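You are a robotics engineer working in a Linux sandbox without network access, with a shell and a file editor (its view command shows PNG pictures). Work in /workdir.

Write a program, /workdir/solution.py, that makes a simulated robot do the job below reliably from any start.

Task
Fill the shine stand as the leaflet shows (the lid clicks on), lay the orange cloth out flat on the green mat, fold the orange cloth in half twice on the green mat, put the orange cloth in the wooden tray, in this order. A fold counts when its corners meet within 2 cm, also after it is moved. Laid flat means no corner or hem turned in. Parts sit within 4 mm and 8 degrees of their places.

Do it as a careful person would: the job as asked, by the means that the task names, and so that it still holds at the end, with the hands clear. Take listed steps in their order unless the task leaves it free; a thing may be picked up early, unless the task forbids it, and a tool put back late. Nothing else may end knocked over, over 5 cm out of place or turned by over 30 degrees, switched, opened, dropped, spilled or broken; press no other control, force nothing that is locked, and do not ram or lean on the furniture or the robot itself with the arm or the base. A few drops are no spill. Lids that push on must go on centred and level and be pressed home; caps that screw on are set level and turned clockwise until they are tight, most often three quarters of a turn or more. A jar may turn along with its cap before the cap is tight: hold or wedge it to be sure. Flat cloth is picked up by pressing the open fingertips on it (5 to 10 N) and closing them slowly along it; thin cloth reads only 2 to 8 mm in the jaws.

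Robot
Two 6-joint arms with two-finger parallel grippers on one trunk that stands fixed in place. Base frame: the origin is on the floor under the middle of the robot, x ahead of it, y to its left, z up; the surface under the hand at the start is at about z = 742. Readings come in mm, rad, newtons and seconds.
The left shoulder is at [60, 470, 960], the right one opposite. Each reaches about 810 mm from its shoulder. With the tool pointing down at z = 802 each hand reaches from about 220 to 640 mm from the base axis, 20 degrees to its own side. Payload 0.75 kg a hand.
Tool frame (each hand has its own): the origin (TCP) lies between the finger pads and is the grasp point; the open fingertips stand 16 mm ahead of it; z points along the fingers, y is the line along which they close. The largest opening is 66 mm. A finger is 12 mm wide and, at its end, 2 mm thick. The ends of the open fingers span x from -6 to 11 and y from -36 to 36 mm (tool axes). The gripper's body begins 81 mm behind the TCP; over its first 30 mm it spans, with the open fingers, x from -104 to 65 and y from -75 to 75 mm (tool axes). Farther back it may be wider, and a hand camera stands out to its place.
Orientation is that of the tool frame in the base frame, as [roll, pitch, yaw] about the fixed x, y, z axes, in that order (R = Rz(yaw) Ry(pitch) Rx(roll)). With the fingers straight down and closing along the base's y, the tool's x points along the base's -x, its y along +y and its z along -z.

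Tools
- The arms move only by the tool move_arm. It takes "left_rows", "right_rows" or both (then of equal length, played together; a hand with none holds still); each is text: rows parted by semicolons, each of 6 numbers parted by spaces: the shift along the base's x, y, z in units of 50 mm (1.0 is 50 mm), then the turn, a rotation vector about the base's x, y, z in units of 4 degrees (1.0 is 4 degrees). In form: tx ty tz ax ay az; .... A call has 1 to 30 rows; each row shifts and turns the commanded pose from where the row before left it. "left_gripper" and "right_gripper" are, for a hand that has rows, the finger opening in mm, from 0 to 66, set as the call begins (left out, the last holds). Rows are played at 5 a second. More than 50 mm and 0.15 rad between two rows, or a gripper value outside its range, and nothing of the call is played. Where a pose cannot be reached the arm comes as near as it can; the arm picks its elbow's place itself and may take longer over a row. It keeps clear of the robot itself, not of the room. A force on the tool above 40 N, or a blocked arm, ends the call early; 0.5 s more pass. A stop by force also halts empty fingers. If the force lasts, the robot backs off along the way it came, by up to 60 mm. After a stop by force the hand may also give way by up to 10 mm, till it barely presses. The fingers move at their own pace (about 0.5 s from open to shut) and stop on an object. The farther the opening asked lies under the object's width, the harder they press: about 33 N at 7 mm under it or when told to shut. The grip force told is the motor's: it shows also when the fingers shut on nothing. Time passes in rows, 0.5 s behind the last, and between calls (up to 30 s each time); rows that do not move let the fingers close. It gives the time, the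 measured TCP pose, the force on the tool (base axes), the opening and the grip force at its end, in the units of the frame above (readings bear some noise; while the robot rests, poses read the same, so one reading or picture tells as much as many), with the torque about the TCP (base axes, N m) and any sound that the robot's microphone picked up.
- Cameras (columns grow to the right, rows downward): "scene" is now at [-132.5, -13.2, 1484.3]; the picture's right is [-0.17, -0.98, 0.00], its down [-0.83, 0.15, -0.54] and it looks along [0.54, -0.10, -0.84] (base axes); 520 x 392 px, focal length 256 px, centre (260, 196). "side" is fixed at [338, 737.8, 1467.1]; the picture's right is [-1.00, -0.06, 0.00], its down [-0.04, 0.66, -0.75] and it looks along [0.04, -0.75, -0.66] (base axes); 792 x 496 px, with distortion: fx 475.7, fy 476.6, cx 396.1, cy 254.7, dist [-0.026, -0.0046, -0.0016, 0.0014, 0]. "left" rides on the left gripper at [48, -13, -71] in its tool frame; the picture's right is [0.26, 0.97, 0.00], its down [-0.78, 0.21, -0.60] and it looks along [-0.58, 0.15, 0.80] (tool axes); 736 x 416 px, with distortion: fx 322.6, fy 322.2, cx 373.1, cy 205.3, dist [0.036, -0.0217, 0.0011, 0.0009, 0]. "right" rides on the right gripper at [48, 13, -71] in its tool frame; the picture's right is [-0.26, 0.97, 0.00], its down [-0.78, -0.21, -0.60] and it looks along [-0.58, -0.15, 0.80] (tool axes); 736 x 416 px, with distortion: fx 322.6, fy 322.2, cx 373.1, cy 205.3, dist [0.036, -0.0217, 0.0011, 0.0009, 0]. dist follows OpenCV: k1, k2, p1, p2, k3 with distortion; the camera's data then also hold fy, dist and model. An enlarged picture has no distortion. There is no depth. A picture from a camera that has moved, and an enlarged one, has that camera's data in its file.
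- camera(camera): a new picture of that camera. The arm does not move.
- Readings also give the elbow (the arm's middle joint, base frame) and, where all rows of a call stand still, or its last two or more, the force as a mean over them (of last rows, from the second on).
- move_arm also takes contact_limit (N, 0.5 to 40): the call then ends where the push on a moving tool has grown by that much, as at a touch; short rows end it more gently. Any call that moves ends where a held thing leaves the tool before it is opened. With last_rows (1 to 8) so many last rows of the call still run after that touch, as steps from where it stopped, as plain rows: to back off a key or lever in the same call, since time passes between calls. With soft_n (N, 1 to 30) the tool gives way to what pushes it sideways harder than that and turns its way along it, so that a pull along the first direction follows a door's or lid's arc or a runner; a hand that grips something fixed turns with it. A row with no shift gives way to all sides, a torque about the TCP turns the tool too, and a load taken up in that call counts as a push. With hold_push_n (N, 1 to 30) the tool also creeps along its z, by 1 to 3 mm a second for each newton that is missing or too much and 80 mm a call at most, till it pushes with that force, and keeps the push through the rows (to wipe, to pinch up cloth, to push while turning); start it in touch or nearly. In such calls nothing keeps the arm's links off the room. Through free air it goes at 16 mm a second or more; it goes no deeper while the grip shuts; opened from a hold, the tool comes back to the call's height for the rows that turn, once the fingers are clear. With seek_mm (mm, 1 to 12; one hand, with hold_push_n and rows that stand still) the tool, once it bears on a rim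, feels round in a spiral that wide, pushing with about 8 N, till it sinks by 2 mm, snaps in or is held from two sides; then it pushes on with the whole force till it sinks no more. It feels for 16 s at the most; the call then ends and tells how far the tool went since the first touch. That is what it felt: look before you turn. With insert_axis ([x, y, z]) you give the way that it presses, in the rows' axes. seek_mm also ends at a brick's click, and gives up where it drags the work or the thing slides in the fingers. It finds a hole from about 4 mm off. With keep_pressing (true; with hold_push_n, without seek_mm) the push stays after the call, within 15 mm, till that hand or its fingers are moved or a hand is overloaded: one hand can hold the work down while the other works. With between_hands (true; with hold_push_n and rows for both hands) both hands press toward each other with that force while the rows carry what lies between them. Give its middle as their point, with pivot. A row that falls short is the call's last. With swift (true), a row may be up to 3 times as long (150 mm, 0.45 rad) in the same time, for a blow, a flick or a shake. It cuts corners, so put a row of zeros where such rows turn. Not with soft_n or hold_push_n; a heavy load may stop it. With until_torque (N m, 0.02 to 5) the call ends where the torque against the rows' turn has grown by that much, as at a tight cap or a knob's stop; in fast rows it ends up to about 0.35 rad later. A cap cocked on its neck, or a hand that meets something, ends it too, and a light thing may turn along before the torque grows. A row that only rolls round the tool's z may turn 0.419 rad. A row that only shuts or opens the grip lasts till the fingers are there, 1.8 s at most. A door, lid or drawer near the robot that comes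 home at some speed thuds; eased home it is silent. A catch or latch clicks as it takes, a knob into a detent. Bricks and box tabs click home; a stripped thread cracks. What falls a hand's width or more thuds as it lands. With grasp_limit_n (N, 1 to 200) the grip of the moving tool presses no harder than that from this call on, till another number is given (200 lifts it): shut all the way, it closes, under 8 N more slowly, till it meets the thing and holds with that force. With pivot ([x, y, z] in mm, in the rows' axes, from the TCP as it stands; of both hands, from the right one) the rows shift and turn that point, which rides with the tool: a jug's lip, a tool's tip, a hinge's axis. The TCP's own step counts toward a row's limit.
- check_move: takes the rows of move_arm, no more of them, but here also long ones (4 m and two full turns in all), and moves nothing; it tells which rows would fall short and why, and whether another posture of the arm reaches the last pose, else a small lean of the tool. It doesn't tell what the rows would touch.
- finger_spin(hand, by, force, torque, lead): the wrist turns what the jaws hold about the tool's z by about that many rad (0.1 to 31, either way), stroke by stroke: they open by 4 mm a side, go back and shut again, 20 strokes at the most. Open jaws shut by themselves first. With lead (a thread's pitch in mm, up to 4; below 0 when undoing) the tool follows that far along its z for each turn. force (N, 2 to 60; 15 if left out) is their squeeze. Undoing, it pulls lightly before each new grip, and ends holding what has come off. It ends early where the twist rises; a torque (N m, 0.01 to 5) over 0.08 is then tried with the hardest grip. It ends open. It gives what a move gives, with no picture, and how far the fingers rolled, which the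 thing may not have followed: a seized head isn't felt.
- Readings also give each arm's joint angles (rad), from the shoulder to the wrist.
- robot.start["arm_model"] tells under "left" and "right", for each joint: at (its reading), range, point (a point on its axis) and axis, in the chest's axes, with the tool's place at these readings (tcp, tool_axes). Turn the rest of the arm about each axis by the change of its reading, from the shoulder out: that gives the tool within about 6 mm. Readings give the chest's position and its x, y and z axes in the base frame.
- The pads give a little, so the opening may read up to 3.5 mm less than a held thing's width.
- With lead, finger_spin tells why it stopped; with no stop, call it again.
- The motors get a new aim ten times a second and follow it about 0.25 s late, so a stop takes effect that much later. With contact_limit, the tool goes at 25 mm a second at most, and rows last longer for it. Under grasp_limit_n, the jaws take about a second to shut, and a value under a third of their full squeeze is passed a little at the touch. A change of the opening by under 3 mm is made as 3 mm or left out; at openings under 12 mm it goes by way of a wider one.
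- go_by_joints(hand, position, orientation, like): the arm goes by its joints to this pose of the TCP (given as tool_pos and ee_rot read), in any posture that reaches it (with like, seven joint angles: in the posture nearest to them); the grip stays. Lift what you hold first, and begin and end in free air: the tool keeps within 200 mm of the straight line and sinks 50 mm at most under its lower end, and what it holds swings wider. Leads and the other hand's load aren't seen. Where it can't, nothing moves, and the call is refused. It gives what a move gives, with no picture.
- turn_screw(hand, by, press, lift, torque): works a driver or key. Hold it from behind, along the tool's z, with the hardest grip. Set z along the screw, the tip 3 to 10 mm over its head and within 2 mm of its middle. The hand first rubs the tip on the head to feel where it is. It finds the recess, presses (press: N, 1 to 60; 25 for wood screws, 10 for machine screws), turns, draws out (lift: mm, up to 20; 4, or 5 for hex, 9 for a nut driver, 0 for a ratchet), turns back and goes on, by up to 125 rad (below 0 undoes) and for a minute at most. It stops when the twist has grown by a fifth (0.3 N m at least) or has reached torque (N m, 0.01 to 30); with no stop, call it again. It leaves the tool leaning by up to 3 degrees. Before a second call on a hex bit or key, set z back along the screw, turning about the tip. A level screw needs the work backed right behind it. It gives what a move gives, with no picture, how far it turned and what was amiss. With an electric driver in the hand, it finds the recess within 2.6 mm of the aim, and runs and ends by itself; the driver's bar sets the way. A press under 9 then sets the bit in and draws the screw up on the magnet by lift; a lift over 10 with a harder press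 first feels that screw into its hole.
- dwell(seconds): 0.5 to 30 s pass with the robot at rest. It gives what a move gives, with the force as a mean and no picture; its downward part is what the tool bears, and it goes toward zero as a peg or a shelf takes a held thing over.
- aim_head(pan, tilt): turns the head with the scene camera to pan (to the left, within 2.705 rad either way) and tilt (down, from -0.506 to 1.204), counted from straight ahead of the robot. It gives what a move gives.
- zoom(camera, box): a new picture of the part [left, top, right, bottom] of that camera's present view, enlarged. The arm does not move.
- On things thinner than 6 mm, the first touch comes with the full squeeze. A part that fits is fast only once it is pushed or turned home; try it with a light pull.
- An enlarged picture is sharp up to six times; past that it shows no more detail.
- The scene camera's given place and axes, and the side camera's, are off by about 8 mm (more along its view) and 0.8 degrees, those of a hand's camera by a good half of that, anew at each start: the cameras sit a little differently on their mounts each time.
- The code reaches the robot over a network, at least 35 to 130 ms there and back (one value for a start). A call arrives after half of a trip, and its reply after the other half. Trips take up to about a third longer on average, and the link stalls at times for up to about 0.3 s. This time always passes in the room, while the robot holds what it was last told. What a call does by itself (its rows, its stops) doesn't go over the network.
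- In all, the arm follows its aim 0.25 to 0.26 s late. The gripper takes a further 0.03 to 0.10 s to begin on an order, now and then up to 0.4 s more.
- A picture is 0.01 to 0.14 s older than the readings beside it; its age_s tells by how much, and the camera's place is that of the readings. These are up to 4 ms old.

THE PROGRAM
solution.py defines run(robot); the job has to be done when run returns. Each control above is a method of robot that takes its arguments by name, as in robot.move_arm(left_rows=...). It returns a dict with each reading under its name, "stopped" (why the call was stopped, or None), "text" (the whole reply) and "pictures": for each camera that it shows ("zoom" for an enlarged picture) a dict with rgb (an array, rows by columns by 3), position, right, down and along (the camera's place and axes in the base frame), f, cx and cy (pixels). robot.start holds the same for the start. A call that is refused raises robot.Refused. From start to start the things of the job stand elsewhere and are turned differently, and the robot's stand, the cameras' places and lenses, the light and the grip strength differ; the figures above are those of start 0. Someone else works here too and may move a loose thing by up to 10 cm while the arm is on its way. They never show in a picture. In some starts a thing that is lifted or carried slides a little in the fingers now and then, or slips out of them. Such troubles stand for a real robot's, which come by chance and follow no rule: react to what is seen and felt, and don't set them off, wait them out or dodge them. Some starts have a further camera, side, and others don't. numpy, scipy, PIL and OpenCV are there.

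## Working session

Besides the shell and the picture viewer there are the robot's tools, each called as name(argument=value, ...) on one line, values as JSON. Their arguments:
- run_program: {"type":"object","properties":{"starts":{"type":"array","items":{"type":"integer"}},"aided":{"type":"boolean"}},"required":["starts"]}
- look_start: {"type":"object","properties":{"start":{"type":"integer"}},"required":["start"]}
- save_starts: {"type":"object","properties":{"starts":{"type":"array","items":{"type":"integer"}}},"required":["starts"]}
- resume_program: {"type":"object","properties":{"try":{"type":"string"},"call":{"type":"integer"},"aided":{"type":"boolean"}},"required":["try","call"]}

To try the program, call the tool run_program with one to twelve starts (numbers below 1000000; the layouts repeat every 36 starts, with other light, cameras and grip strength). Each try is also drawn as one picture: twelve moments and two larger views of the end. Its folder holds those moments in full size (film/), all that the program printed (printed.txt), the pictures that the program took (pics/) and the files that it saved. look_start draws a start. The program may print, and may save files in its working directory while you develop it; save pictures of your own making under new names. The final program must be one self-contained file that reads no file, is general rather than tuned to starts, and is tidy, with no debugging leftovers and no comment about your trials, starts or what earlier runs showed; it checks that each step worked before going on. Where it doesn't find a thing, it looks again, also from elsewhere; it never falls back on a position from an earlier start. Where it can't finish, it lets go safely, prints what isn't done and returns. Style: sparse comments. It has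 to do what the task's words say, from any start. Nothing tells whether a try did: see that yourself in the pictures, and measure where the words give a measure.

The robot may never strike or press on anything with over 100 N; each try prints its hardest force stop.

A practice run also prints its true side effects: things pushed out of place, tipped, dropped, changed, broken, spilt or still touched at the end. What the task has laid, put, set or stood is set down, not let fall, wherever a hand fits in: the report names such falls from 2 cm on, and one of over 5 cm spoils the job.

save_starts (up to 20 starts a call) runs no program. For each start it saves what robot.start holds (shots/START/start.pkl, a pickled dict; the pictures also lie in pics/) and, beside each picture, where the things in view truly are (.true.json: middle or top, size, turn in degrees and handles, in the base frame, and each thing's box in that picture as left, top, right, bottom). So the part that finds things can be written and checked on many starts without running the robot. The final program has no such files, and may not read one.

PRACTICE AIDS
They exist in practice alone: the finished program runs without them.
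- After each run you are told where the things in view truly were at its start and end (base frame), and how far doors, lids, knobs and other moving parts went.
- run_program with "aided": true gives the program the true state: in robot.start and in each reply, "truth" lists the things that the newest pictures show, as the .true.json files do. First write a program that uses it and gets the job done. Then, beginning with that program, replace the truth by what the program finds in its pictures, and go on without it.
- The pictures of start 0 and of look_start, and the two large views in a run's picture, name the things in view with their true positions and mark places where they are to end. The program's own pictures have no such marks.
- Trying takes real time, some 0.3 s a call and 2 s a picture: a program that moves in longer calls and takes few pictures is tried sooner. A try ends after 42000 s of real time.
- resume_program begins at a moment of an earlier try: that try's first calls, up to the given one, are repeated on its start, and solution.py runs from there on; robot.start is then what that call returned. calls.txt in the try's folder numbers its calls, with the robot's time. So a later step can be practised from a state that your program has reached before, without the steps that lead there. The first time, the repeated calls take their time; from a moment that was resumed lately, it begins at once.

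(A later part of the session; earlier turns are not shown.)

View /workdir/runs/138_start968/film.png

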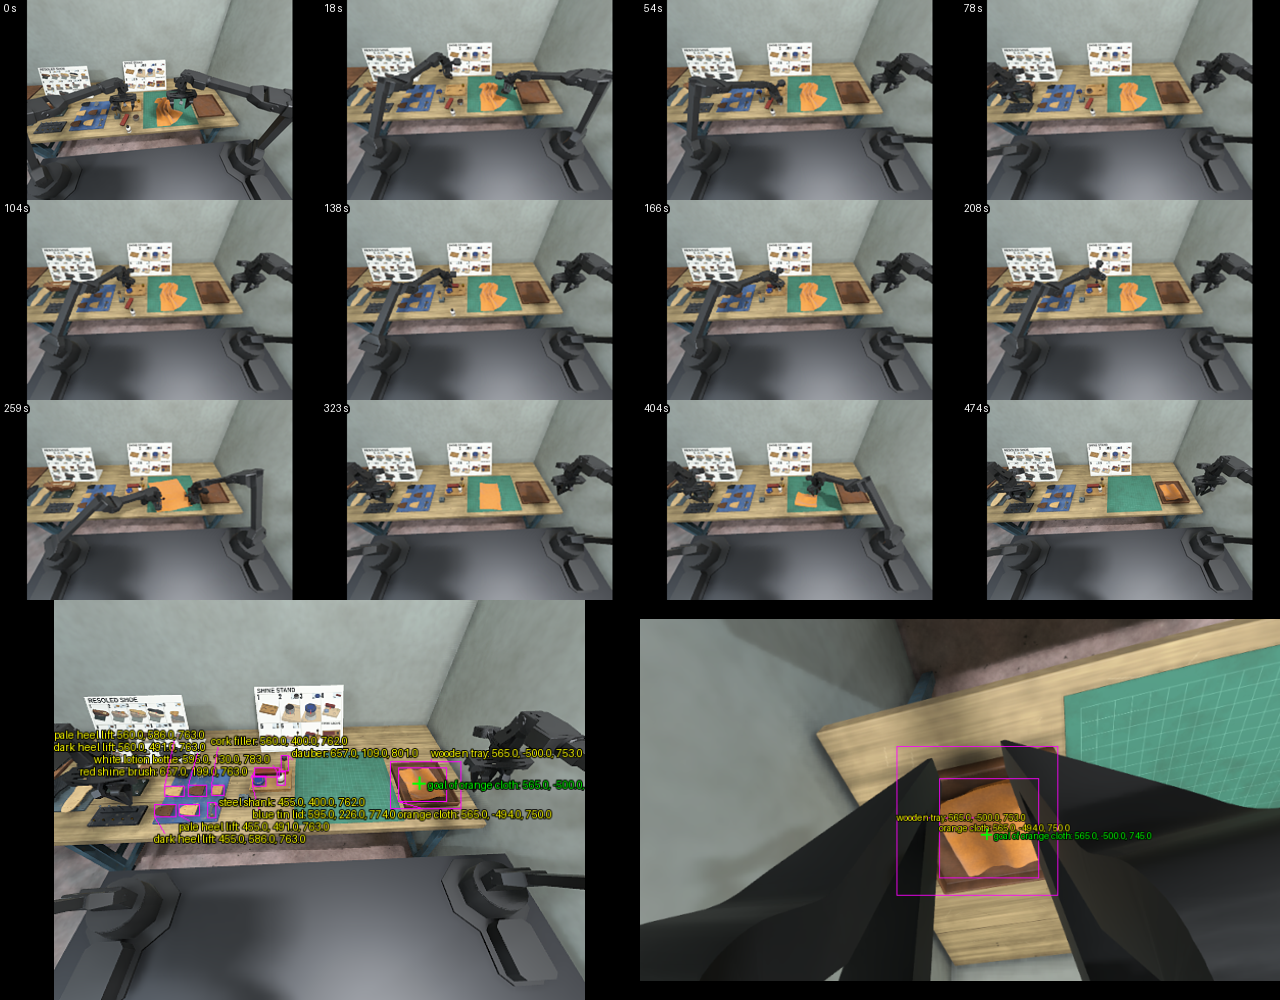

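run_program(starts=[972,973,974,975,976,977,978,979,980,981,982,983])

```text
start 972: the program ran to its end; ended at 589 s after 374 calls; force stops 0; side effects: none; picture: runs/139_start972/film.png
truly, at the start (base frame, mm): small wax tin middle [300.0, 303.0, 754.0], turned -103.0 degrees; white lotion bottle middle [324.0, 372.0, 775.0], turned -62.0 degrees; red shine brush middle [318.0, 179.0, 755.0], turned 57.0 degrees; dauber middle [405.0, 330.0, 797.0], turned -90.0 degrees; blue tin lid middle [480.0, 353.0, 745.0], turned -23.0 degrees; orange cloth middle [514.0, -100.0, 753.0], its own corners [[633.0, -42.0, 745.0], [636.0, -200.0, 743.0], [414.0, -211.0, 743.0], [396.0, 55.0, 743.0]], 52% lying open; green mat top [495.0, -100.0, 742.0], turned -90.0 degrees; wooden tray top [465.0, -450.0, 745.0], turned -90.0 degrees; steel shank middle [355.0, 450.0, 762.0], turned 0.0 degrees; cork filler middle [460.0, 450.0, 762.0], turned 0.0 degrees; pale heel lift middle [355.0, 541.0, 763.0], turned -90.0 degrees
truly, at the end (base frame, mm): small wax tin middle [495.0, 276.0, 762.0], turned -41.0 degrees; white lotion bottle middle [495.0, 181.0, 783.0], turned -76.0 degrees; red shine brush middle [555.0, 251.0, 763.0], turned 90.0 degrees; dauber middle [555.0, 159.0, 801.0], turned -105.0 degrees; blue tin lid middle [495.0, 276.0, 774.0], turned -98.0 degrees; orange cloth middle [463.0, -104.0, 743.0], its own corners [[643.0, 53.0, 744.0], [644.0, -235.0, 743.0], [295.0, -254.0, 743.0], [291.0, 43.0, 743.0]], 99% lying open; green mat top [495.0, -100.0, 742.0], turned -90.0 degrees; wooden tray top [465.0, -450.0, 745.0], turned -90.0 degrees; steel shank middle [355.0, 450.0, 762.0], turned 0.0 degrees; pale heel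 lift middle [355.0, 541.0, 763.0], turned -90.0 degrees; cork filler middle [460.0, 450.0, 762.0], turned 0.0 degrees; dark heel lift middle [355.0, 636.0, 763.0], turned -90.0 degrees; dark heel lift middle [460.0, 541.0, 763.0], turned -90.0 degrees; wooden tray middle [465.0, -450.0, 753.0], turned -90.0 degrees; pale heel lift middle [460.0, 636.0, 763.0], turned -90.0 degrees; steel toe plate middle [566.0, 538.0, 761.0], turned -90.0 degrees
Trying again: the cloth was moved
Trying again: the cloth was moved
Trying again: the cloth was moved
Laying the cloth out again: the cloth was moved
Trying again: the cloth was moved
Trying again: the cloth was moved
Trying again: the cloth was moved
Laying the cloth out again: the cloth was moved
Trying again: the cloth was moved
Trying again: the cloth was moved
Trying again: the cloth was moved
Laying the cloth out again: the cloth was moved
Trying again: the cloth was moved
Trying again: the cloth was moved
Trying again: the cloth was moved
Laying the cloth out again: the cloth was moved
Trying again: the cloth was moved
Trying again: the cloth was moved
Trying again: the cloth was moved
Laying the cloth out again: the cloth was moved
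Stopped: the cloth could not be folded neatly. Not done: lay the cloth flat and fold it twice; put the cloth in the tray.

start 973: the program ran to its end; ended at 491 s after 317 calls; force stops 0; side effects: none; picture: runs/139_start973/film.png
truly, at the start (base frame, mm): small wax tin middle [241.0, 160.0, 754.0], turned 138.0 degrees; white lotion bottle middle [260.0, 334.0, 775.0], turned 57.0 degrees; red shine brush middle [347.0, 161.0, 756.0], turned 128.0 degrees; dauber middle [355.0, 330.0, 797.0], turned -90.0 degrees; blue tin lid middle [252.0, 263.0, 745.0], turned 96.0 degrees; orange cloth middle [457.0, -59.0, 753.0], its own corners [[545.0, 43.0, 744.0], [607.0, -102.0, 743.0], [417.0, -199.0, 743.0], [280.0, 29.0, 743.0]], 52% lying open; green mat top [445.0, -100.0, 742.0], turned -90.0 degrees; wooden tray top [415.0, -450.0, 745.0], turned -90.0 degrees; steel shank middle [305.0, 450.0, 762.0], turned 0.0 degrees; cork filler middle [410.0, 450.0, 762.0], turned 0.0 degrees; pale heel lift middle [305.0, 541.0, 763.0], turned -90.0 degrees; dark heel lift middle [410.0, 541.0, 763.0], turned -90.0 degrees; steel toe plate middle [516.0, 538.0, 761.0], turned -90.0 degrees
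truly, at the end (base frame, mm): small wax tin middle [445.0, 275.0, 762.0], turned 123.0 degrees; white lotion bottle middle [445.0, 181.0, 783.0], turned 55.0 degrees; red shine brush middle [505.0, 251.0, 763.0], turned 90.0 degrees; dauber middle [506.0, 159.0, 801.0], turned -91.0 degrees; blue tin lid middle [445.0, 275.0, 774.0], turned 111.0 degrees; orange cloth middle [412.0, -445.0, 750.0], its own corners [[505.0, -374.0, 753.0], [500.0, -379.0, 746.0], [503.0, -381.0, 746.0], [492.0, -379.0, 750.0]], 26% lying open; green mat top [445.0, -100.0, 742.0], turned -90.0 degrees; wooden tray top [415.0, -450.0, 745.0], turned -90.0 degrees; steel shank middle [305.0, 450.0, 762.0], turned 0.0 degrees; pale heel lift middle [305.0, 541.0, 763.0], turned -90.0 degrees; cork filler middle [410.0, 450.0, 762.0], turned 0.0 degrees; dark heel lift middle [410.0, 541.0, 763.0], turned -90.0 degrees; wooden tray middle [415.0, -450.0, 753.0], turned -90.0 degrees; dark heel lift middle [305.0, 636.0, 763.0], turned -90.0 degrees; pale heel lift middle [410.0, 636.0, 763.0], turned -90.0 degrees; steel toe plate middle [516.0, 538.0, 761.0], turned -90.0 degrees
The job is done.

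start 974: the program ran to its end; ended at 481 s after 317 calls; force stops 0; side effects: none; picture: runs/139_start974/film.png
truly, at the start (base frame, mm): small wax tin middle [346.0, 220.0, 754.0], turned -91.0 degrees; white lotion bottle middle [277.0, 337.0, 775.0], turned 16.0 degrees; red shine brush middle [412.0, 205.0, 755.0], turned -93.0 degrees; dauber middle [405.0, 330.0, 797.0], turned -90.0 degrees; blue tin lid middle [487.0, 374.0, 745.0], turned 3.0 degrees; orange cloth middle [465.0, -57.0, 753.0], its own corners [[538.0, 55.0, 744.0], [622.0, -76.0, 743.0], [438.0, -206.0, 743.0], [276.0, 5.0, 743.0]], 52% lying open; green mat top [495.0, -100.0, 742.0], turned -90.0 degrees; wooden tray top [465.0, -450.0, 745.0], turned -90.0 degrees; steel shank middle [355.0, 450.0, 762.0], turned 0.0 degrees; cork filler middle [460.0, 450.0, 762.0], turned 0.0 degrees
truly, at the end (base frame, mm): small wax tin middle [495.0, 276.0, 762.0], turned -74.0 degrees; white lotion bottle middle [496.0, 180.0, 783.0], turned 16.0 degrees; red shine brush middle [557.0, 250.0, 763.0], turned -90.0 degrees; dauber middle [556.0, 159.0, 801.0], turned -106.0 degrees; blue tin lid middle [495.0, 276.0, 774.0], turned -73.0 degrees; orange cloth middle [459.0, -443.0, 750.0], its own corners [[549.0, -369.0, 753.0], [542.0, -375.0, 746.0], [548.0, -376.0, 746.0], [538.0, -374.0, 750.0]], 26% lying open; green mat top [495.0, -100.0, 742.0], turned -90.0 degrees; wooden tray top [465.0, -450.0, 745.0], turned -90.0 degrees; steel shank middle [355.0, 450.0, 762.0], turned 0.0 degrees; pale heel lift middle [355.0, 541.0, 763.0], turned -90.0 degrees; cork filler middle [460.0, 450.0, 762.0], turned 0.0 degrees; dark heel lift middle [355.0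, 636.0, 763.0], turned -90.0 degrees; dark heel lift middle [460.0, 541.0, 763.0], turned -90.0 degrees; wooden tray middle [465.0, -450.0, 753.0], turned -90.0 degrees; pale heel lift middle [460.0, 636.0, 763.0], turned -90.0 degrees; steel toe plate middle [566.0, 538.0, 761.0], turned -90.0 degrees
The job is done.

start 975: the program ran to its end; ended at 444 s after 299 calls; force stops 0; side effects: none; picture: runs/139_start975/film.png
truly, at the start (base frame, mm): small wax tin middle [305.0, 183.0, 754.0], turned 148.0 degrees; white lotion bottle middle [502.0, 366.0, 775.0], turned 154.0 degrees; red shine brush middle [406.0, 233.0, 755.0], turned -81.0 degrees; dauber middle [405.0, 330.0, 797.0], turned -90.0 degrees; blue tin lid middle [332.0, 305.0, 745.0], turned -2.0 degrees; orange cloth middle [461.0, -101.0, 753.0], its own corners [[550.0, -1.0, 744.0], [613.0, -147.0, 743.0], [410.0, -242.0, 743.0], [287.0, -7.0, 743.0]], 52% lying open; green mat top [495.0, -100.0, 742.0], turned -90.0 degrees; wooden tray top [465.0, -450.0, 745.0], turned -90.0 degrees
truly, at the end (base frame, mm): small wax tin middle [495.0, 275.0, 762.0], turned 180.0 degrees; white lotion bottle middle [495.0, 181.0, 783.0], turned 141.0 degrees; red shine brush middle [555.0, 251.0, 763.0], turned -90.0 degrees; dauber middle [556.0, 159.0, 801.0], turned -104.0 degrees; blue tin lid middle [495.0, 275.0, 774.0], turned -4.0 degrees; orange cloth middle [464.0, -445.0, 750.0], its own corners [[560.0, -380.0, 752.0], [553.0, -382.0, 746.0], [554.0, -382.0, 748.0], [545.0, -377.0, 751.0]], 26% lying open; green mat top [495.0, -100.0, 742.0], turned -90.0 degrees; wooden tray top [465.0, -450.0, 745.0], turned -90.0 degrees; steel shank middle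 [355.0, 450.0, 762.0], turned 0.0 degrees; pale heel lift middle [355.0, 541.0, 763.0], turned -90.0 degrees; cork filler middle [460.0, 450.0, 762.0], turned 0.0 degrees; dark heel lift middle [355.0, 636.0, 763.0], turned -90.0 degrees; dark heel lift middle [460.0, 541.0, 763.0], turned -90.0 degrees; wooden tray middle [465.0, -450.0, 753.0], turned -90.0 degrees; pale heel lift middle [460.0, 636.0, 763.0], turned -90.0 degrees; steel toe plate middle [566.0, 538.0, 761.0], turned -90.0 degrees
The job is done.

start 976: the program ran to its end; ended at 468 s after 297 calls; force stops 0; side effects: none; picture: runs/139_start976/film.png
truly, at the start (base frame, mm): small wax tin middle [480.0, 358.0, 754.0], turned 55.0 degrees; white lotion bottle middle [297.0, 305.0, 775.0], turned -129.0 degrees; red shine brush middle [370.0, 193.0, 755.0], turned 87.0 degrees; dauber middle [405.0, 330.0, 797.0], turned -90.0 degrees; blue tin lid middle [298.0, 380.0, 745.0], turned 7.0 degrees; orange cloth middle [519.0, -73.0, 753.0], its own corners [[587.0, 42.0, 745.0], [676.0, -89.0, 743.0], [500.0, -219.0, 743.0], [331.0, -14.0, 743.0]], 52% lying open; green mat top [495.0, -100.0, 742.0], turned -90.0 degrees; wooden tray top [465.0, -450.0, 745.0], turned -90.0 degrees; cork filler middle [460.0, 450.0, 762.0], turned 0.0 degrees; steel shank middle [355.0, 450.0, 762.0], turned 0.0 degrees; dark heel lift middle [460.0, 541.0, 763.0], turned -90.0 degrees; pale heel lift middle [355.0, 541.0, 763.0], turned -90.0 degrees; steel toe plate middle [566.0, 538.0, 761.0], turned -90.0 degrees; pale heel lift middle [460.0, 636.0, 763.0], turned -90.0 degrees; dark heel lift middle [355.0, 636.0, 763.0], turned -90.0 degrees; ribbed top piece middle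 [565.0, 636.0, 763.0], turned -90.0 degrees
truly, at the end (base frame, mm): small wax tin middle [495.0, 276.0, 762.0], turned -50.0 degrees; white lotion bottle middle [495.0, 181.0, 783.0], turned -129.0 degrees; red shine brush middle [555.0, 251.0, 763.0], turned 90.0 degrees; dauber middle [557.0, 160.0, 801.0], turned -107.0 degrees; blue tin lid middle [495.0, 276.0, 774.0], turned 52.0 degrees; orange cloth middle [465.0, -449.0, 750.0], its own corners [[558.0, -379.0, 752.0], [551.0, -382.0, 746.0], [555.0, -384.0, 747.0], [546.0, -385.0, 751.0]], 26% lying open; green mat top [495.0, -100.0, 742.0], turned -90.0 degrees; wooden tray top [465.0, -450.0, 745.0], turned -90.0 degrees; steel shank middle [355.0, 450.0, 762.0], turned 0.0 degrees; pale heel lift middle [355.0, 541.0, 763.0], turned -90.0 degrees; cork filler middle [460.0, 450.0, 762.0], turned 0.0 degrees; dark heel lift middle [355.0, 636.0, 763.0], turned -90.0 degrees; dark heel lift middle [460.0, 541.0, 763.0], turned -90.0 degrees; wooden tray middle [465.0, -450.0, 753.0], turned -90.0 degrees; pale heel lift middle [460.0, 636.0, 763.0], turned -90.0 degrees; steel toe plate middle [566.0, 538.0, 761.0], turned -90.0 degrees
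The job is done.

start 977: the program ran to its end; ended at 473 s after 300 calls; force stops 0; side effects: none; picture: runs/139_start977/film.png
truly, at the start (base frame, mm): small wax tin middle [346.0, 110.0, 754.0], turned 154.0 degrees; white lotion bottle middle [350.0, 238.0, 775.0], turned -147.0 degrees; red shine brush middle [446.0, 107.0, 756.0], turned 115.0 degrees; dauber middle [455.0, 280.0, 797.0], turned -90.0 degrees; blue tin lid middle [590.0, 302.0, 745.0], turned -35.0 degrees; orange cloth middle [527.0, -128.0, 753.0], its own corners [[588.0, -10.0, 744.0], [685.0, -136.0, 743.0], [512.0, -275.0, 743.0], [336.0, -83.0, 743.0]], 51% lying open; green mat top [545.0, -150.0, 742.0], turned -90.0 degrees; wooden tray top [515.0, -500.0, 745.0], turned -90.0 degrees; steel shank middle [405.0, 400.0, 762.0], turned 0.0 degrees; wooden tray middle [515.0, -500.0, 753.0], turned -90.0 degrees; cork filler middle [510.0, 400.0, 762.0], turned 0.0 degrees
truly, at the end (base frame, mm): small wax tin middle [545.0, 226.0, 762.0], turned -171.0 degrees; white lotion bottle middle [545.0, 131.0, 783.0], turned -129.0 degrees; red shine brush middle [606.0, 200.0, 763.0], turned 90.0 degrees; dauber middle [606.0, 110.0, 801.0], turned -92.0 degrees; blue tin lid middle [545.0, 226.0, 774.0], turned 9.0 degrees; orange cloth middle [509.0, -494.0, 750.0], its own corners [[598.0, -421.0, 753.0], [594.0, -426.0, 746.0], [598.0, -426.0, 747.0], [584.0, -424.0, 751.0]], 26% lying open; green mat top [545.0, -150.0, 742.0], turned -90.0 degrees; wooden tray top [515.0, -500.0, 745.0], turned -90.0 degrees; pale heel lift middle [405.0, 491.0, 763.0], turned -90.0 degrees; steel shank middle [405.0, 400.0, 762.0], turned 0.0 degrees;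 dark heel lift middle [405.0, 586.0, 763.0], turned -90.0 degrees; dark heel lift middle [510.0, 491.0, 763.0], turned -90.0 degrees; cork filler middle [510.0, 400.0, 762.0], turned 0.0 degrees; pale heel lift middle [510.0, 586.0, 763.0], turned -90.0 degrees; wooden tray middle [515.0, -500.0, 753.0], turned -90.0 degrees; steel toe plate middle [616.0, 489.0, 761.0], turned -90.0 degrees
The job is done.

start 978: the program ran to its end; ended at 465 s after 303 calls; force stops 0; side effects: none; picture: runs/139_start978/film.png
truly, at the start (base frame, mm): small wax tin middle [318.0, 138.0, 756.0], turned -92.0 degrees; white lotion bottle middle [314.0, 367.0, 775.0], turned -25.0 degrees; red shine brush middle [323.0, 255.0, 755.0], turned 140.0 degrees; dauber middle [405.0, 330.0, 797.0], turned -90.0 degrees; blue tin lid middle [543.0, 363.0, 745.0], turned -177.0 degrees; orange cloth middle [486.0, -140.0, 753.0], its own corners [[595.0, -63.0, 744.0], [622.0, -219.0, 743.0], [403.0, -266.0, 743.0], [335.0, -11.0, 743.0]], 52% lying open; green mat top [495.0, -100.0, 742.0], turned -90.0 degrees; wooden tray top [465.0, -450.0, 745.0], turned -90.0 degrees; steel shank middle [355.0, 450.0, 762.0], turned 0.0 degrees; cork filler middle [460.0, 450.0, 762.0], turned 0.0 degrees; pale heel lift middle [355.0, 541.0, 763.0], turned -90.0 degrees; dark heel lift middle [460.0, 541.0, 763.0], turned -90.0 degrees; steel toe plate middle [566.0, 538.0, 761.0], turned -90.0 degrees; dark heel lift middle [355.0, 636.0, 763.0], turned -90.0 degrees; pale heel lift middle [460.0, 636.0, 763.0], turned -90.0 degrees
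truly, at the end (base frame, mm): small wax tin middle [495.0, 276.0, 762.0], turned -77.0 degrees; white lotion bottle middle [495.0, 181.0, 783.0], turned -40.0 degrees; red shine brush middle [557.0, 250.0, 763.0], turned 91.0 degrees; dauber middle [557.0, 159.0, 801.0], turned -106.0 degrees; blue tin lid middle [495.0, 276.0, 774.0], turned -150.0 degrees; orange cloth middle [463.0, -445.0, 750.0], its own corners [[552.0, -370.0, 751.0], [546.0, -373.0, 746.0], [548.0, -374.0, 747.0], [545.0, -385.0, 750.0]], 26% lying open; green mat top [495.0, -100.0, 742.0], turned -90.0 degrees; wooden tray top [465.0, -450.0, 745.0], turned -90.0 degrees; steel shank middle [355.0, 450.0, 762.0], turned 0.0 degrees; pale heel lift middle [355.0, 541.0, 763.0], turned -90.0 degrees; cork filler middle [460.0, 450.0, 762.0], turned 0.0 degrees; dark heel lift middle [355.0, 636.0, 763.0], turned -90.0 degrees; dark heel lift middle [460.0, 541.0, 763.0], turned -90.0 degrees; wooden tray middle [465.0, -450.0, 753.0], turned -90.0 degrees; pale heel lift middle [460.0, 636.0, 763.0], turned -90.0 degrees; steel toe plate middle [566.0, 538.0, 761.0], turned -90.0 degrees
The job is done.

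start 979: the program ran to its end; ended at 564 s after 353 calls; force stops 0; side effects: none; picture: runs/139_start979/film.png
truly, at the start (base frame, mm): small wax tin middle [250.0, 124.0, 754.0], turned -81.0 degrees; white lotion bottle middle [274.0, 306.0, 775.0], turned 52.0 degrees; red shine brush middle [348.0, 124.0, 755.0], turned 99.0 degrees; dauber middle [355.0, 280.0, 797.0], turned -90.0 degrees; blue tin lid middle [246.0, 223.0, 745.0], turned 100.0 degrees; orange cloth middle [448.0, -110.0, 753.0], its own corners [[516.0, 4.0, 744.0], [603.0, -128.0, 743.0], [424.0, -259.0, 743.0], [261.0, -54.0, 743.0]], 51% lying open; green mat top [445.0, -150.0, 742.0], turned -90.0 degrees; wooden tray top [415.0, -500.0, 745.0], turned -90.0 degrees; steel shank middle [305.0, 400.0, 762.0], turned 0.0 degrees; cork filler middle [410.0, 400.0, 762.0], turned 0.0 degrees; pale heel lift middle [305.0, 491.0, 763.0], turned -90.0 degrees; dark heel lift middle [410.0, 491.0, 763.0], turned -90.0 degrees
truly, at the end (base frame, mm): small wax tin middle [445.0, 226.0, 762.0], turned -178.0 degrees; white lotion bottle middle [445.0, 129.0, 783.0], turned 87.0 degrees; red shine brush middle [506.0, 201.0, 763.0], turned 90.0 degrees; dauber middle [506.0, 110.0, 801.0], turned -108.0 degrees; blue tin lid middle [445.0, 226.0, 774.0], turned 130.0 degrees; orange cloth middle [413.0, -494.0, 750.0], its own corners [[506.0, -427.0, 753.0], [497.0, -427.0, 746.0], [503.0, -429.0, 746.0], [492.0, -427.0, 751.0]], 26% lying open; green mat top [445.0, -150.0, 742.0], turned -90.0 degrees; wooden tray top [415.0, -500.0, 745.0], turned -90.0 degrees; pale heel lift middle [305.0, 491.0, 763.0], turned -90.0 degrees; steel shank middle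 [305.0, 400.0, 762.0], turned 0.0 degrees; dark heel lift middle [410.0, 491.0, 763.0], turned -90.0 degrees; dark heel lift middle [305.0, 586.0, 763.0], turned -90.0 degrees; cork filler middle [410.0, 400.0, 762.0], turned 0.0 degrees; wooden tray middle [415.0, -500.0, 753.0], turned -90.0 degrees; pale heel lift middle [410.0, 586.0, 763.0], turned -90.0 degrees; steel toe plate middle [516.0, 488.0, 761.0], turned -90.0 degrees
The job is done.

start 980: the program ran to its end; ended at 477 s after 308 calls; force stops 0; side effects: none; picture: runs/139_start980/film.png
truly, at the start (base frame, mm): small wax tin middle [295.0, 96.0, 754.0], turned 152.0 degrees; white lotion bottle middle [288.0, 283.0, 775.0], turned -95.0 degrees; red shine brush middle [386.0, 135.0, 755.0], turned 112.0 degrees; dauber middle [405.0, 230.0, 797.0], turned -90.0 degrees; blue tin lid middle [295.0, 211.0, 745.0], turned -87.0 degrees; orange cloth middle [543.0, -166.0, 753.0], its own corners [[643.0, -80.0, 744.0], [688.0, -232.0, 743.0], [471.0, -297.0, 743.0], [381.0, -54.0, 743.0]], 52% lying open; green mat top [495.0, -200.0, 742.0], turned -90.0 degrees; wooden tray top [465.0, -550.0, 745.0], turned -90.0 degrees; steel shank middle [355.0, 350.0, 762.0], turned 0.0 degrees; cork filler middle [460.0, 350.0, 762.0], turned 0.0 degrees
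truly, at the end (base frame, mm): small wax tin middle [495.0, 176.0, 762.0], turned -175.0 degrees; white lotion bottle middle [495.0, 81.0, 783.0], turned -124.0 degrees; red shine brush middle [556.0, 150.0, 763.0], turned 90.0 degrees; dauber middle [556.0, 59.0, 801.0], turned -105.0 degrees; blue tin lid middle [495.0, 176.0, 774.0], turned -177.0 degrees; orange cloth middle [461.0, -537.0, 749.0], its own corners [[552.0, -459.0, 748.0], [542.0, -468.0, 746.0], [544.0, -471.0, 747.0], [539.0, -460.0, 747.0]], 26% lying open; green mat top [495.0, -200.0, 742.0], turned -90.0 degrees; wooden tray top [465.0, -550.0, 745.0], turned -90.0 degrees; pale heel lift middle [355.0, 441.0, 763.0], turned -90.0 degrees; dark heel lift middle [355.0, 536.0, 763.0], turned -90.0 degrees; steel shank middle [355.0, 350.0, 762.0], turned 0.0 degrees; dark heel lift middle [460.0, 441.0, 763.0], turned -90.0 degrees; pale heel lift middle [460.0, 536.0, 763.0], turned -90.0 degrees; cork filler middle [460.0, 350.0, 762.0], turned 0.0 degrees; wooden tray middle [465.0, -550.0, 753.0], turned -90.0 degrees; steel toe plate middle [566.0, 438.0, 761.0], turned -90.0 degrees
The job is done.

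start 981: the program ran to its end; ended at 460 s after 303 calls; force stops 0; side effects: none; picture: runs/139_start981/film.png
truly, at the start (base frame, mm): small wax tin middle [344.0, 170.0, 754.0], turned -172.0 degrees; white lotion bottle middle [506.0, 380.0, 775.0], turned -176.0 degrees; red shine brush middle [409.0, 196.0, 755.0], turned -93.0 degrees; dauber middle [405.0, 330.0, 797.0], turned -90.0 degrees; blue tin lid middle [342.0, 270.0, 745.0], turned 82.0 degrees; orange cloth middle [488.0, -37.0, 753.0], its own corners [[560.0, 77.0, 744.0], [645.0, -59.0, 743.0], [465.0, -181.0, 743.0], [301.0, 25.0, 743.0]], 52% lying open; green mat top [495.0, -100.0, 742.0], turned -90.0 degrees; wooden tray top [465.0, -450.0, 745.0], turned -90.0 degrees; steel shank middle [355.0, 450.0, 762.0], turned 0.0 degrees; cork filler middle [460.0, 450.0, 762.0], turned 0.0 degrees; pale heel lift middle [355.0, 541.0, 763.0], turned -90.0 degrees; dark heel lift middle [460.0, 541.0, 763.0], turned -90.0 degrees
truly, at the end (base frame, mm): small wax tin middle [495.0, 274.0, 762.0], turned -172.0 degrees; white lotion bottle middle [495.0, 181.0, 783.0], turned 169.0 degrees; red shine brush middle [555.0, 251.0, 763.0], turned -90.0 degrees; dauber middle [557.0, 159.0, 801.0], turned -105.0 degrees; blue tin lid middle [495.0, 274.0, 774.0], turned 66.0 degrees; orange cloth middle [330.0, -75.0, 748.0], its own corners [[216.0, 56.0, 728.0], [362.0, -171.0, 744.0], [369.0, -185.0, 743.0], [252.0, 52.0, 744.0]], 42% lying open; green mat top [495.0, -100.0, 742.0], turned -90.0 degrees; wooden tray top [465.0, -450.0, 745.0], turned -90.0 degrees; steel shank middle [355.0, 450.0, 762.0], turned 0.0 degrees; pale heel lift middle [355.0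, 541.0, 763.0], turned -90.0 degrees; cork filler middle [460.0, 450.0, 762.0], turned 0.0 degrees; dark heel lift middle [355.0, 636.0, 763.0], turned -90.0 degrees; dark heel lift middle [460.0, 541.0, 763.0], turned -90.0 degrees; wooden tray middle [465.0, -450.0, 753.0], turned -90.0 degrees; pale heel lift middle [460.0, 636.0, 763.0], turned -90.0 degrees; steel toe plate middle [566.0, 538.0, 761.0], turned -90.0 degrees
Laying the cloth out again: the corners of the first fold do not meet
Trying again: both layers came up
Trying again: the pinch missed
Trying again: both layers came up
Laying the cloth out again: both layers came up
Trying again: both layers came up
Laying the cloth out again: a move was cut short
Laying the cloth out again: a move was cut short
Laying the cloth out again: a move was cut short
Stopped: the cloth could not be folded neatly. Not done: lay the cloth flat and fold it twice; put the cloth in the tray.

start 982: the program ran to its end; ended at 471 s after 301 calls; force stops 0; side effects: none; picture: runs/139_start982/film.png
truly, at the start (base frame, mm): small wax tin middle [313.0, 166.0, 754.0], turned 143.0 degrees; white lotion bottle middle [367.0, 384.0, 775.0], turned 167.0 degrees; red shine brush middle [405.0, 229.0, 755.0], turned -80.0 degrees; dauber middle [405.0, 330.0, 797.0], turned -90.0 degrees; blue tin lid middle [320.0, 289.0, 745.0], turned -137.0 degrees; orange cloth middle [512.0, -76.0, 753.0], its own corners [[587.0, 34.0, 743.0], [668.0, -104.0, 743.0], [482.0, -224.0, 743.0], [328.0, -9.0, 745.0]], 52% lying open; green mat top [495.0, -100.0, 742.0], turned -90.0 degrees; wooden tray top [465.0, -450.0, 745.0], turned -90.0 degrees; wooden tray middle [465.0, -450.0, 753.0], turned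 -90.0 degrees
truly, at the end (base frame, mm): small wax tin middle [495.0, 275.0, 762.0], turned 157.0 degrees; white lotion bottle middle [495.0, 181.0, 783.0], turned 168.0 degrees; red shine brush middle [556.0, 250.0, 763.0], turned -90.0 degrees; dauber middle [556.0, 159.0, 801.0], turned -108.0 degrees; blue tin lid middle [495.0, 275.0, 774.0], turned -153.0 degrees; orange cloth middle [463.0, -443.0, 750.0], its own corners [[555.0, -373.0, 760.0], [548.0, -375.0, 746.0], [549.0, -377.0, 747.0], [547.0, -383.0, 755.0]], 25% lying open; green mat top [495.0, -100.0, 742.0], turned -90.0 degrees; wooden tray top [465.0, -450.0, 745.0], turned -90.0 degrees; steel shank middle [355.0, 450.0, 762.0], turned 0.0 degrees; pale heel lift middle [355.0, 541.0, 763.0], turned -90.0 degrees; cork filler middle [460.0, 450.0, 762.0], turned 0.0 degrees; dark heel lift middle [355.0, 636.0, 763.0], turned -90.0 degrees; dark heel lift middle [460.0, 541.0, 763.0], turned -90.0 degrees; wooden tray middle [465.0, -450.0, 753.0], turned -90.0 degrees; pale heel lift middle [460.0, 636.0, 763.0], turned -90.0 degrees; steel toe plate middle [566.0, 538.0, 761.0], turned -90.0 degrees
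The job is done.

start 983: the program ran to its end; ended at 457 s after 312 calls; force stops 0; side effects: none; picture: runs/139_start983/film.png
truly, at the start (base frame, mm): small wax tin middle [325.0, 147.0, 754.0], turned -152.0 degrees; white lotion bottle middle [306.0, 364.0, 775.0], turned -131.0 degrees; red shine brush middle [414.0, 207.0, 755.0], turned -83.0 degrees; dauber middle [405.0, 330.0, 797.0], turned -90.0 degrees; blue tin lid middle [334.0, 255.0, 745.0], turned 135.0 degrees; orange cloth middle [540.0, -94.0, 752.0], its own corners [[645.0, -12.0, 744.0], [682.0, -166.0, 743.0], [461.0, -225.0, 743.0], [384.0, 28.0, 743.0]], 53% lying open; green mat top [495.0, -100.0, 742.0], turned -90.0 degrees; wooden tray top [465.0, -450.0, 745.0], turned -90.0 degrees; steel shank middle [355.0, 450.0, 762.0], turned 0.0 degrees; wooden tray middle [465.0, -450.0, 753.0], turned -90.0 degrees; cork filler middle [460.0, 450.0, 762.0], turned 0.0 degrees
truly, at the end (base frame, mm): small wax tin middle [495.0, 274.0, 762.0], turned -136.0 degrees; white lotion bottle middle [495.0, 181.0, 783.0], turned -129.0 degrees; red shine brush middle [555.0, 251.0, 763.0], turned -90.0 degrees; dauber middle [556.0, 159.0, 801.0], turned -105.0 degrees; blue tin lid middle [495.0, 274.0, 774.0], turned 150.0 degrees; orange cloth middle [464.0, -445.0, 750.0], its own corners [[556.0, -374.0, 752.0], [545.0, -373.0, 746.0], [549.0, -374.0, 747.0], [542.0, -378.0, 750.0]], 26% lying open; green mat top [495.0, -100.0, 742.0], turned -90.0 degrees; wooden tray top [465.0, -450.0, 745.0], turned -90.0 degrees; steel shank middle [355.0, 450.0, 762.0], turned 0.0 degrees; pale heel lift middle [355.0, 541.0, 763.0], turned -90.0 degrees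; cork filler middle [460.0, 450.0, 762.0], turned 0.0 degrees; dark heel lift middle [355.0, 636.0, 763.0], turned -90.0 degrees; dark heel lift middle [460.0, 541.0, 763.0], turned -90.0 degrees; wooden tray middle [465.0, -450.0, 753.0], turned -90.0 degrees; pale heel lift middle [460.0, 636.0, 763.0], turned -90.0 degrees; steel toe plate middle [566.0, 538.0, 761.0], turned -90.0 degrees
The job is done.
```

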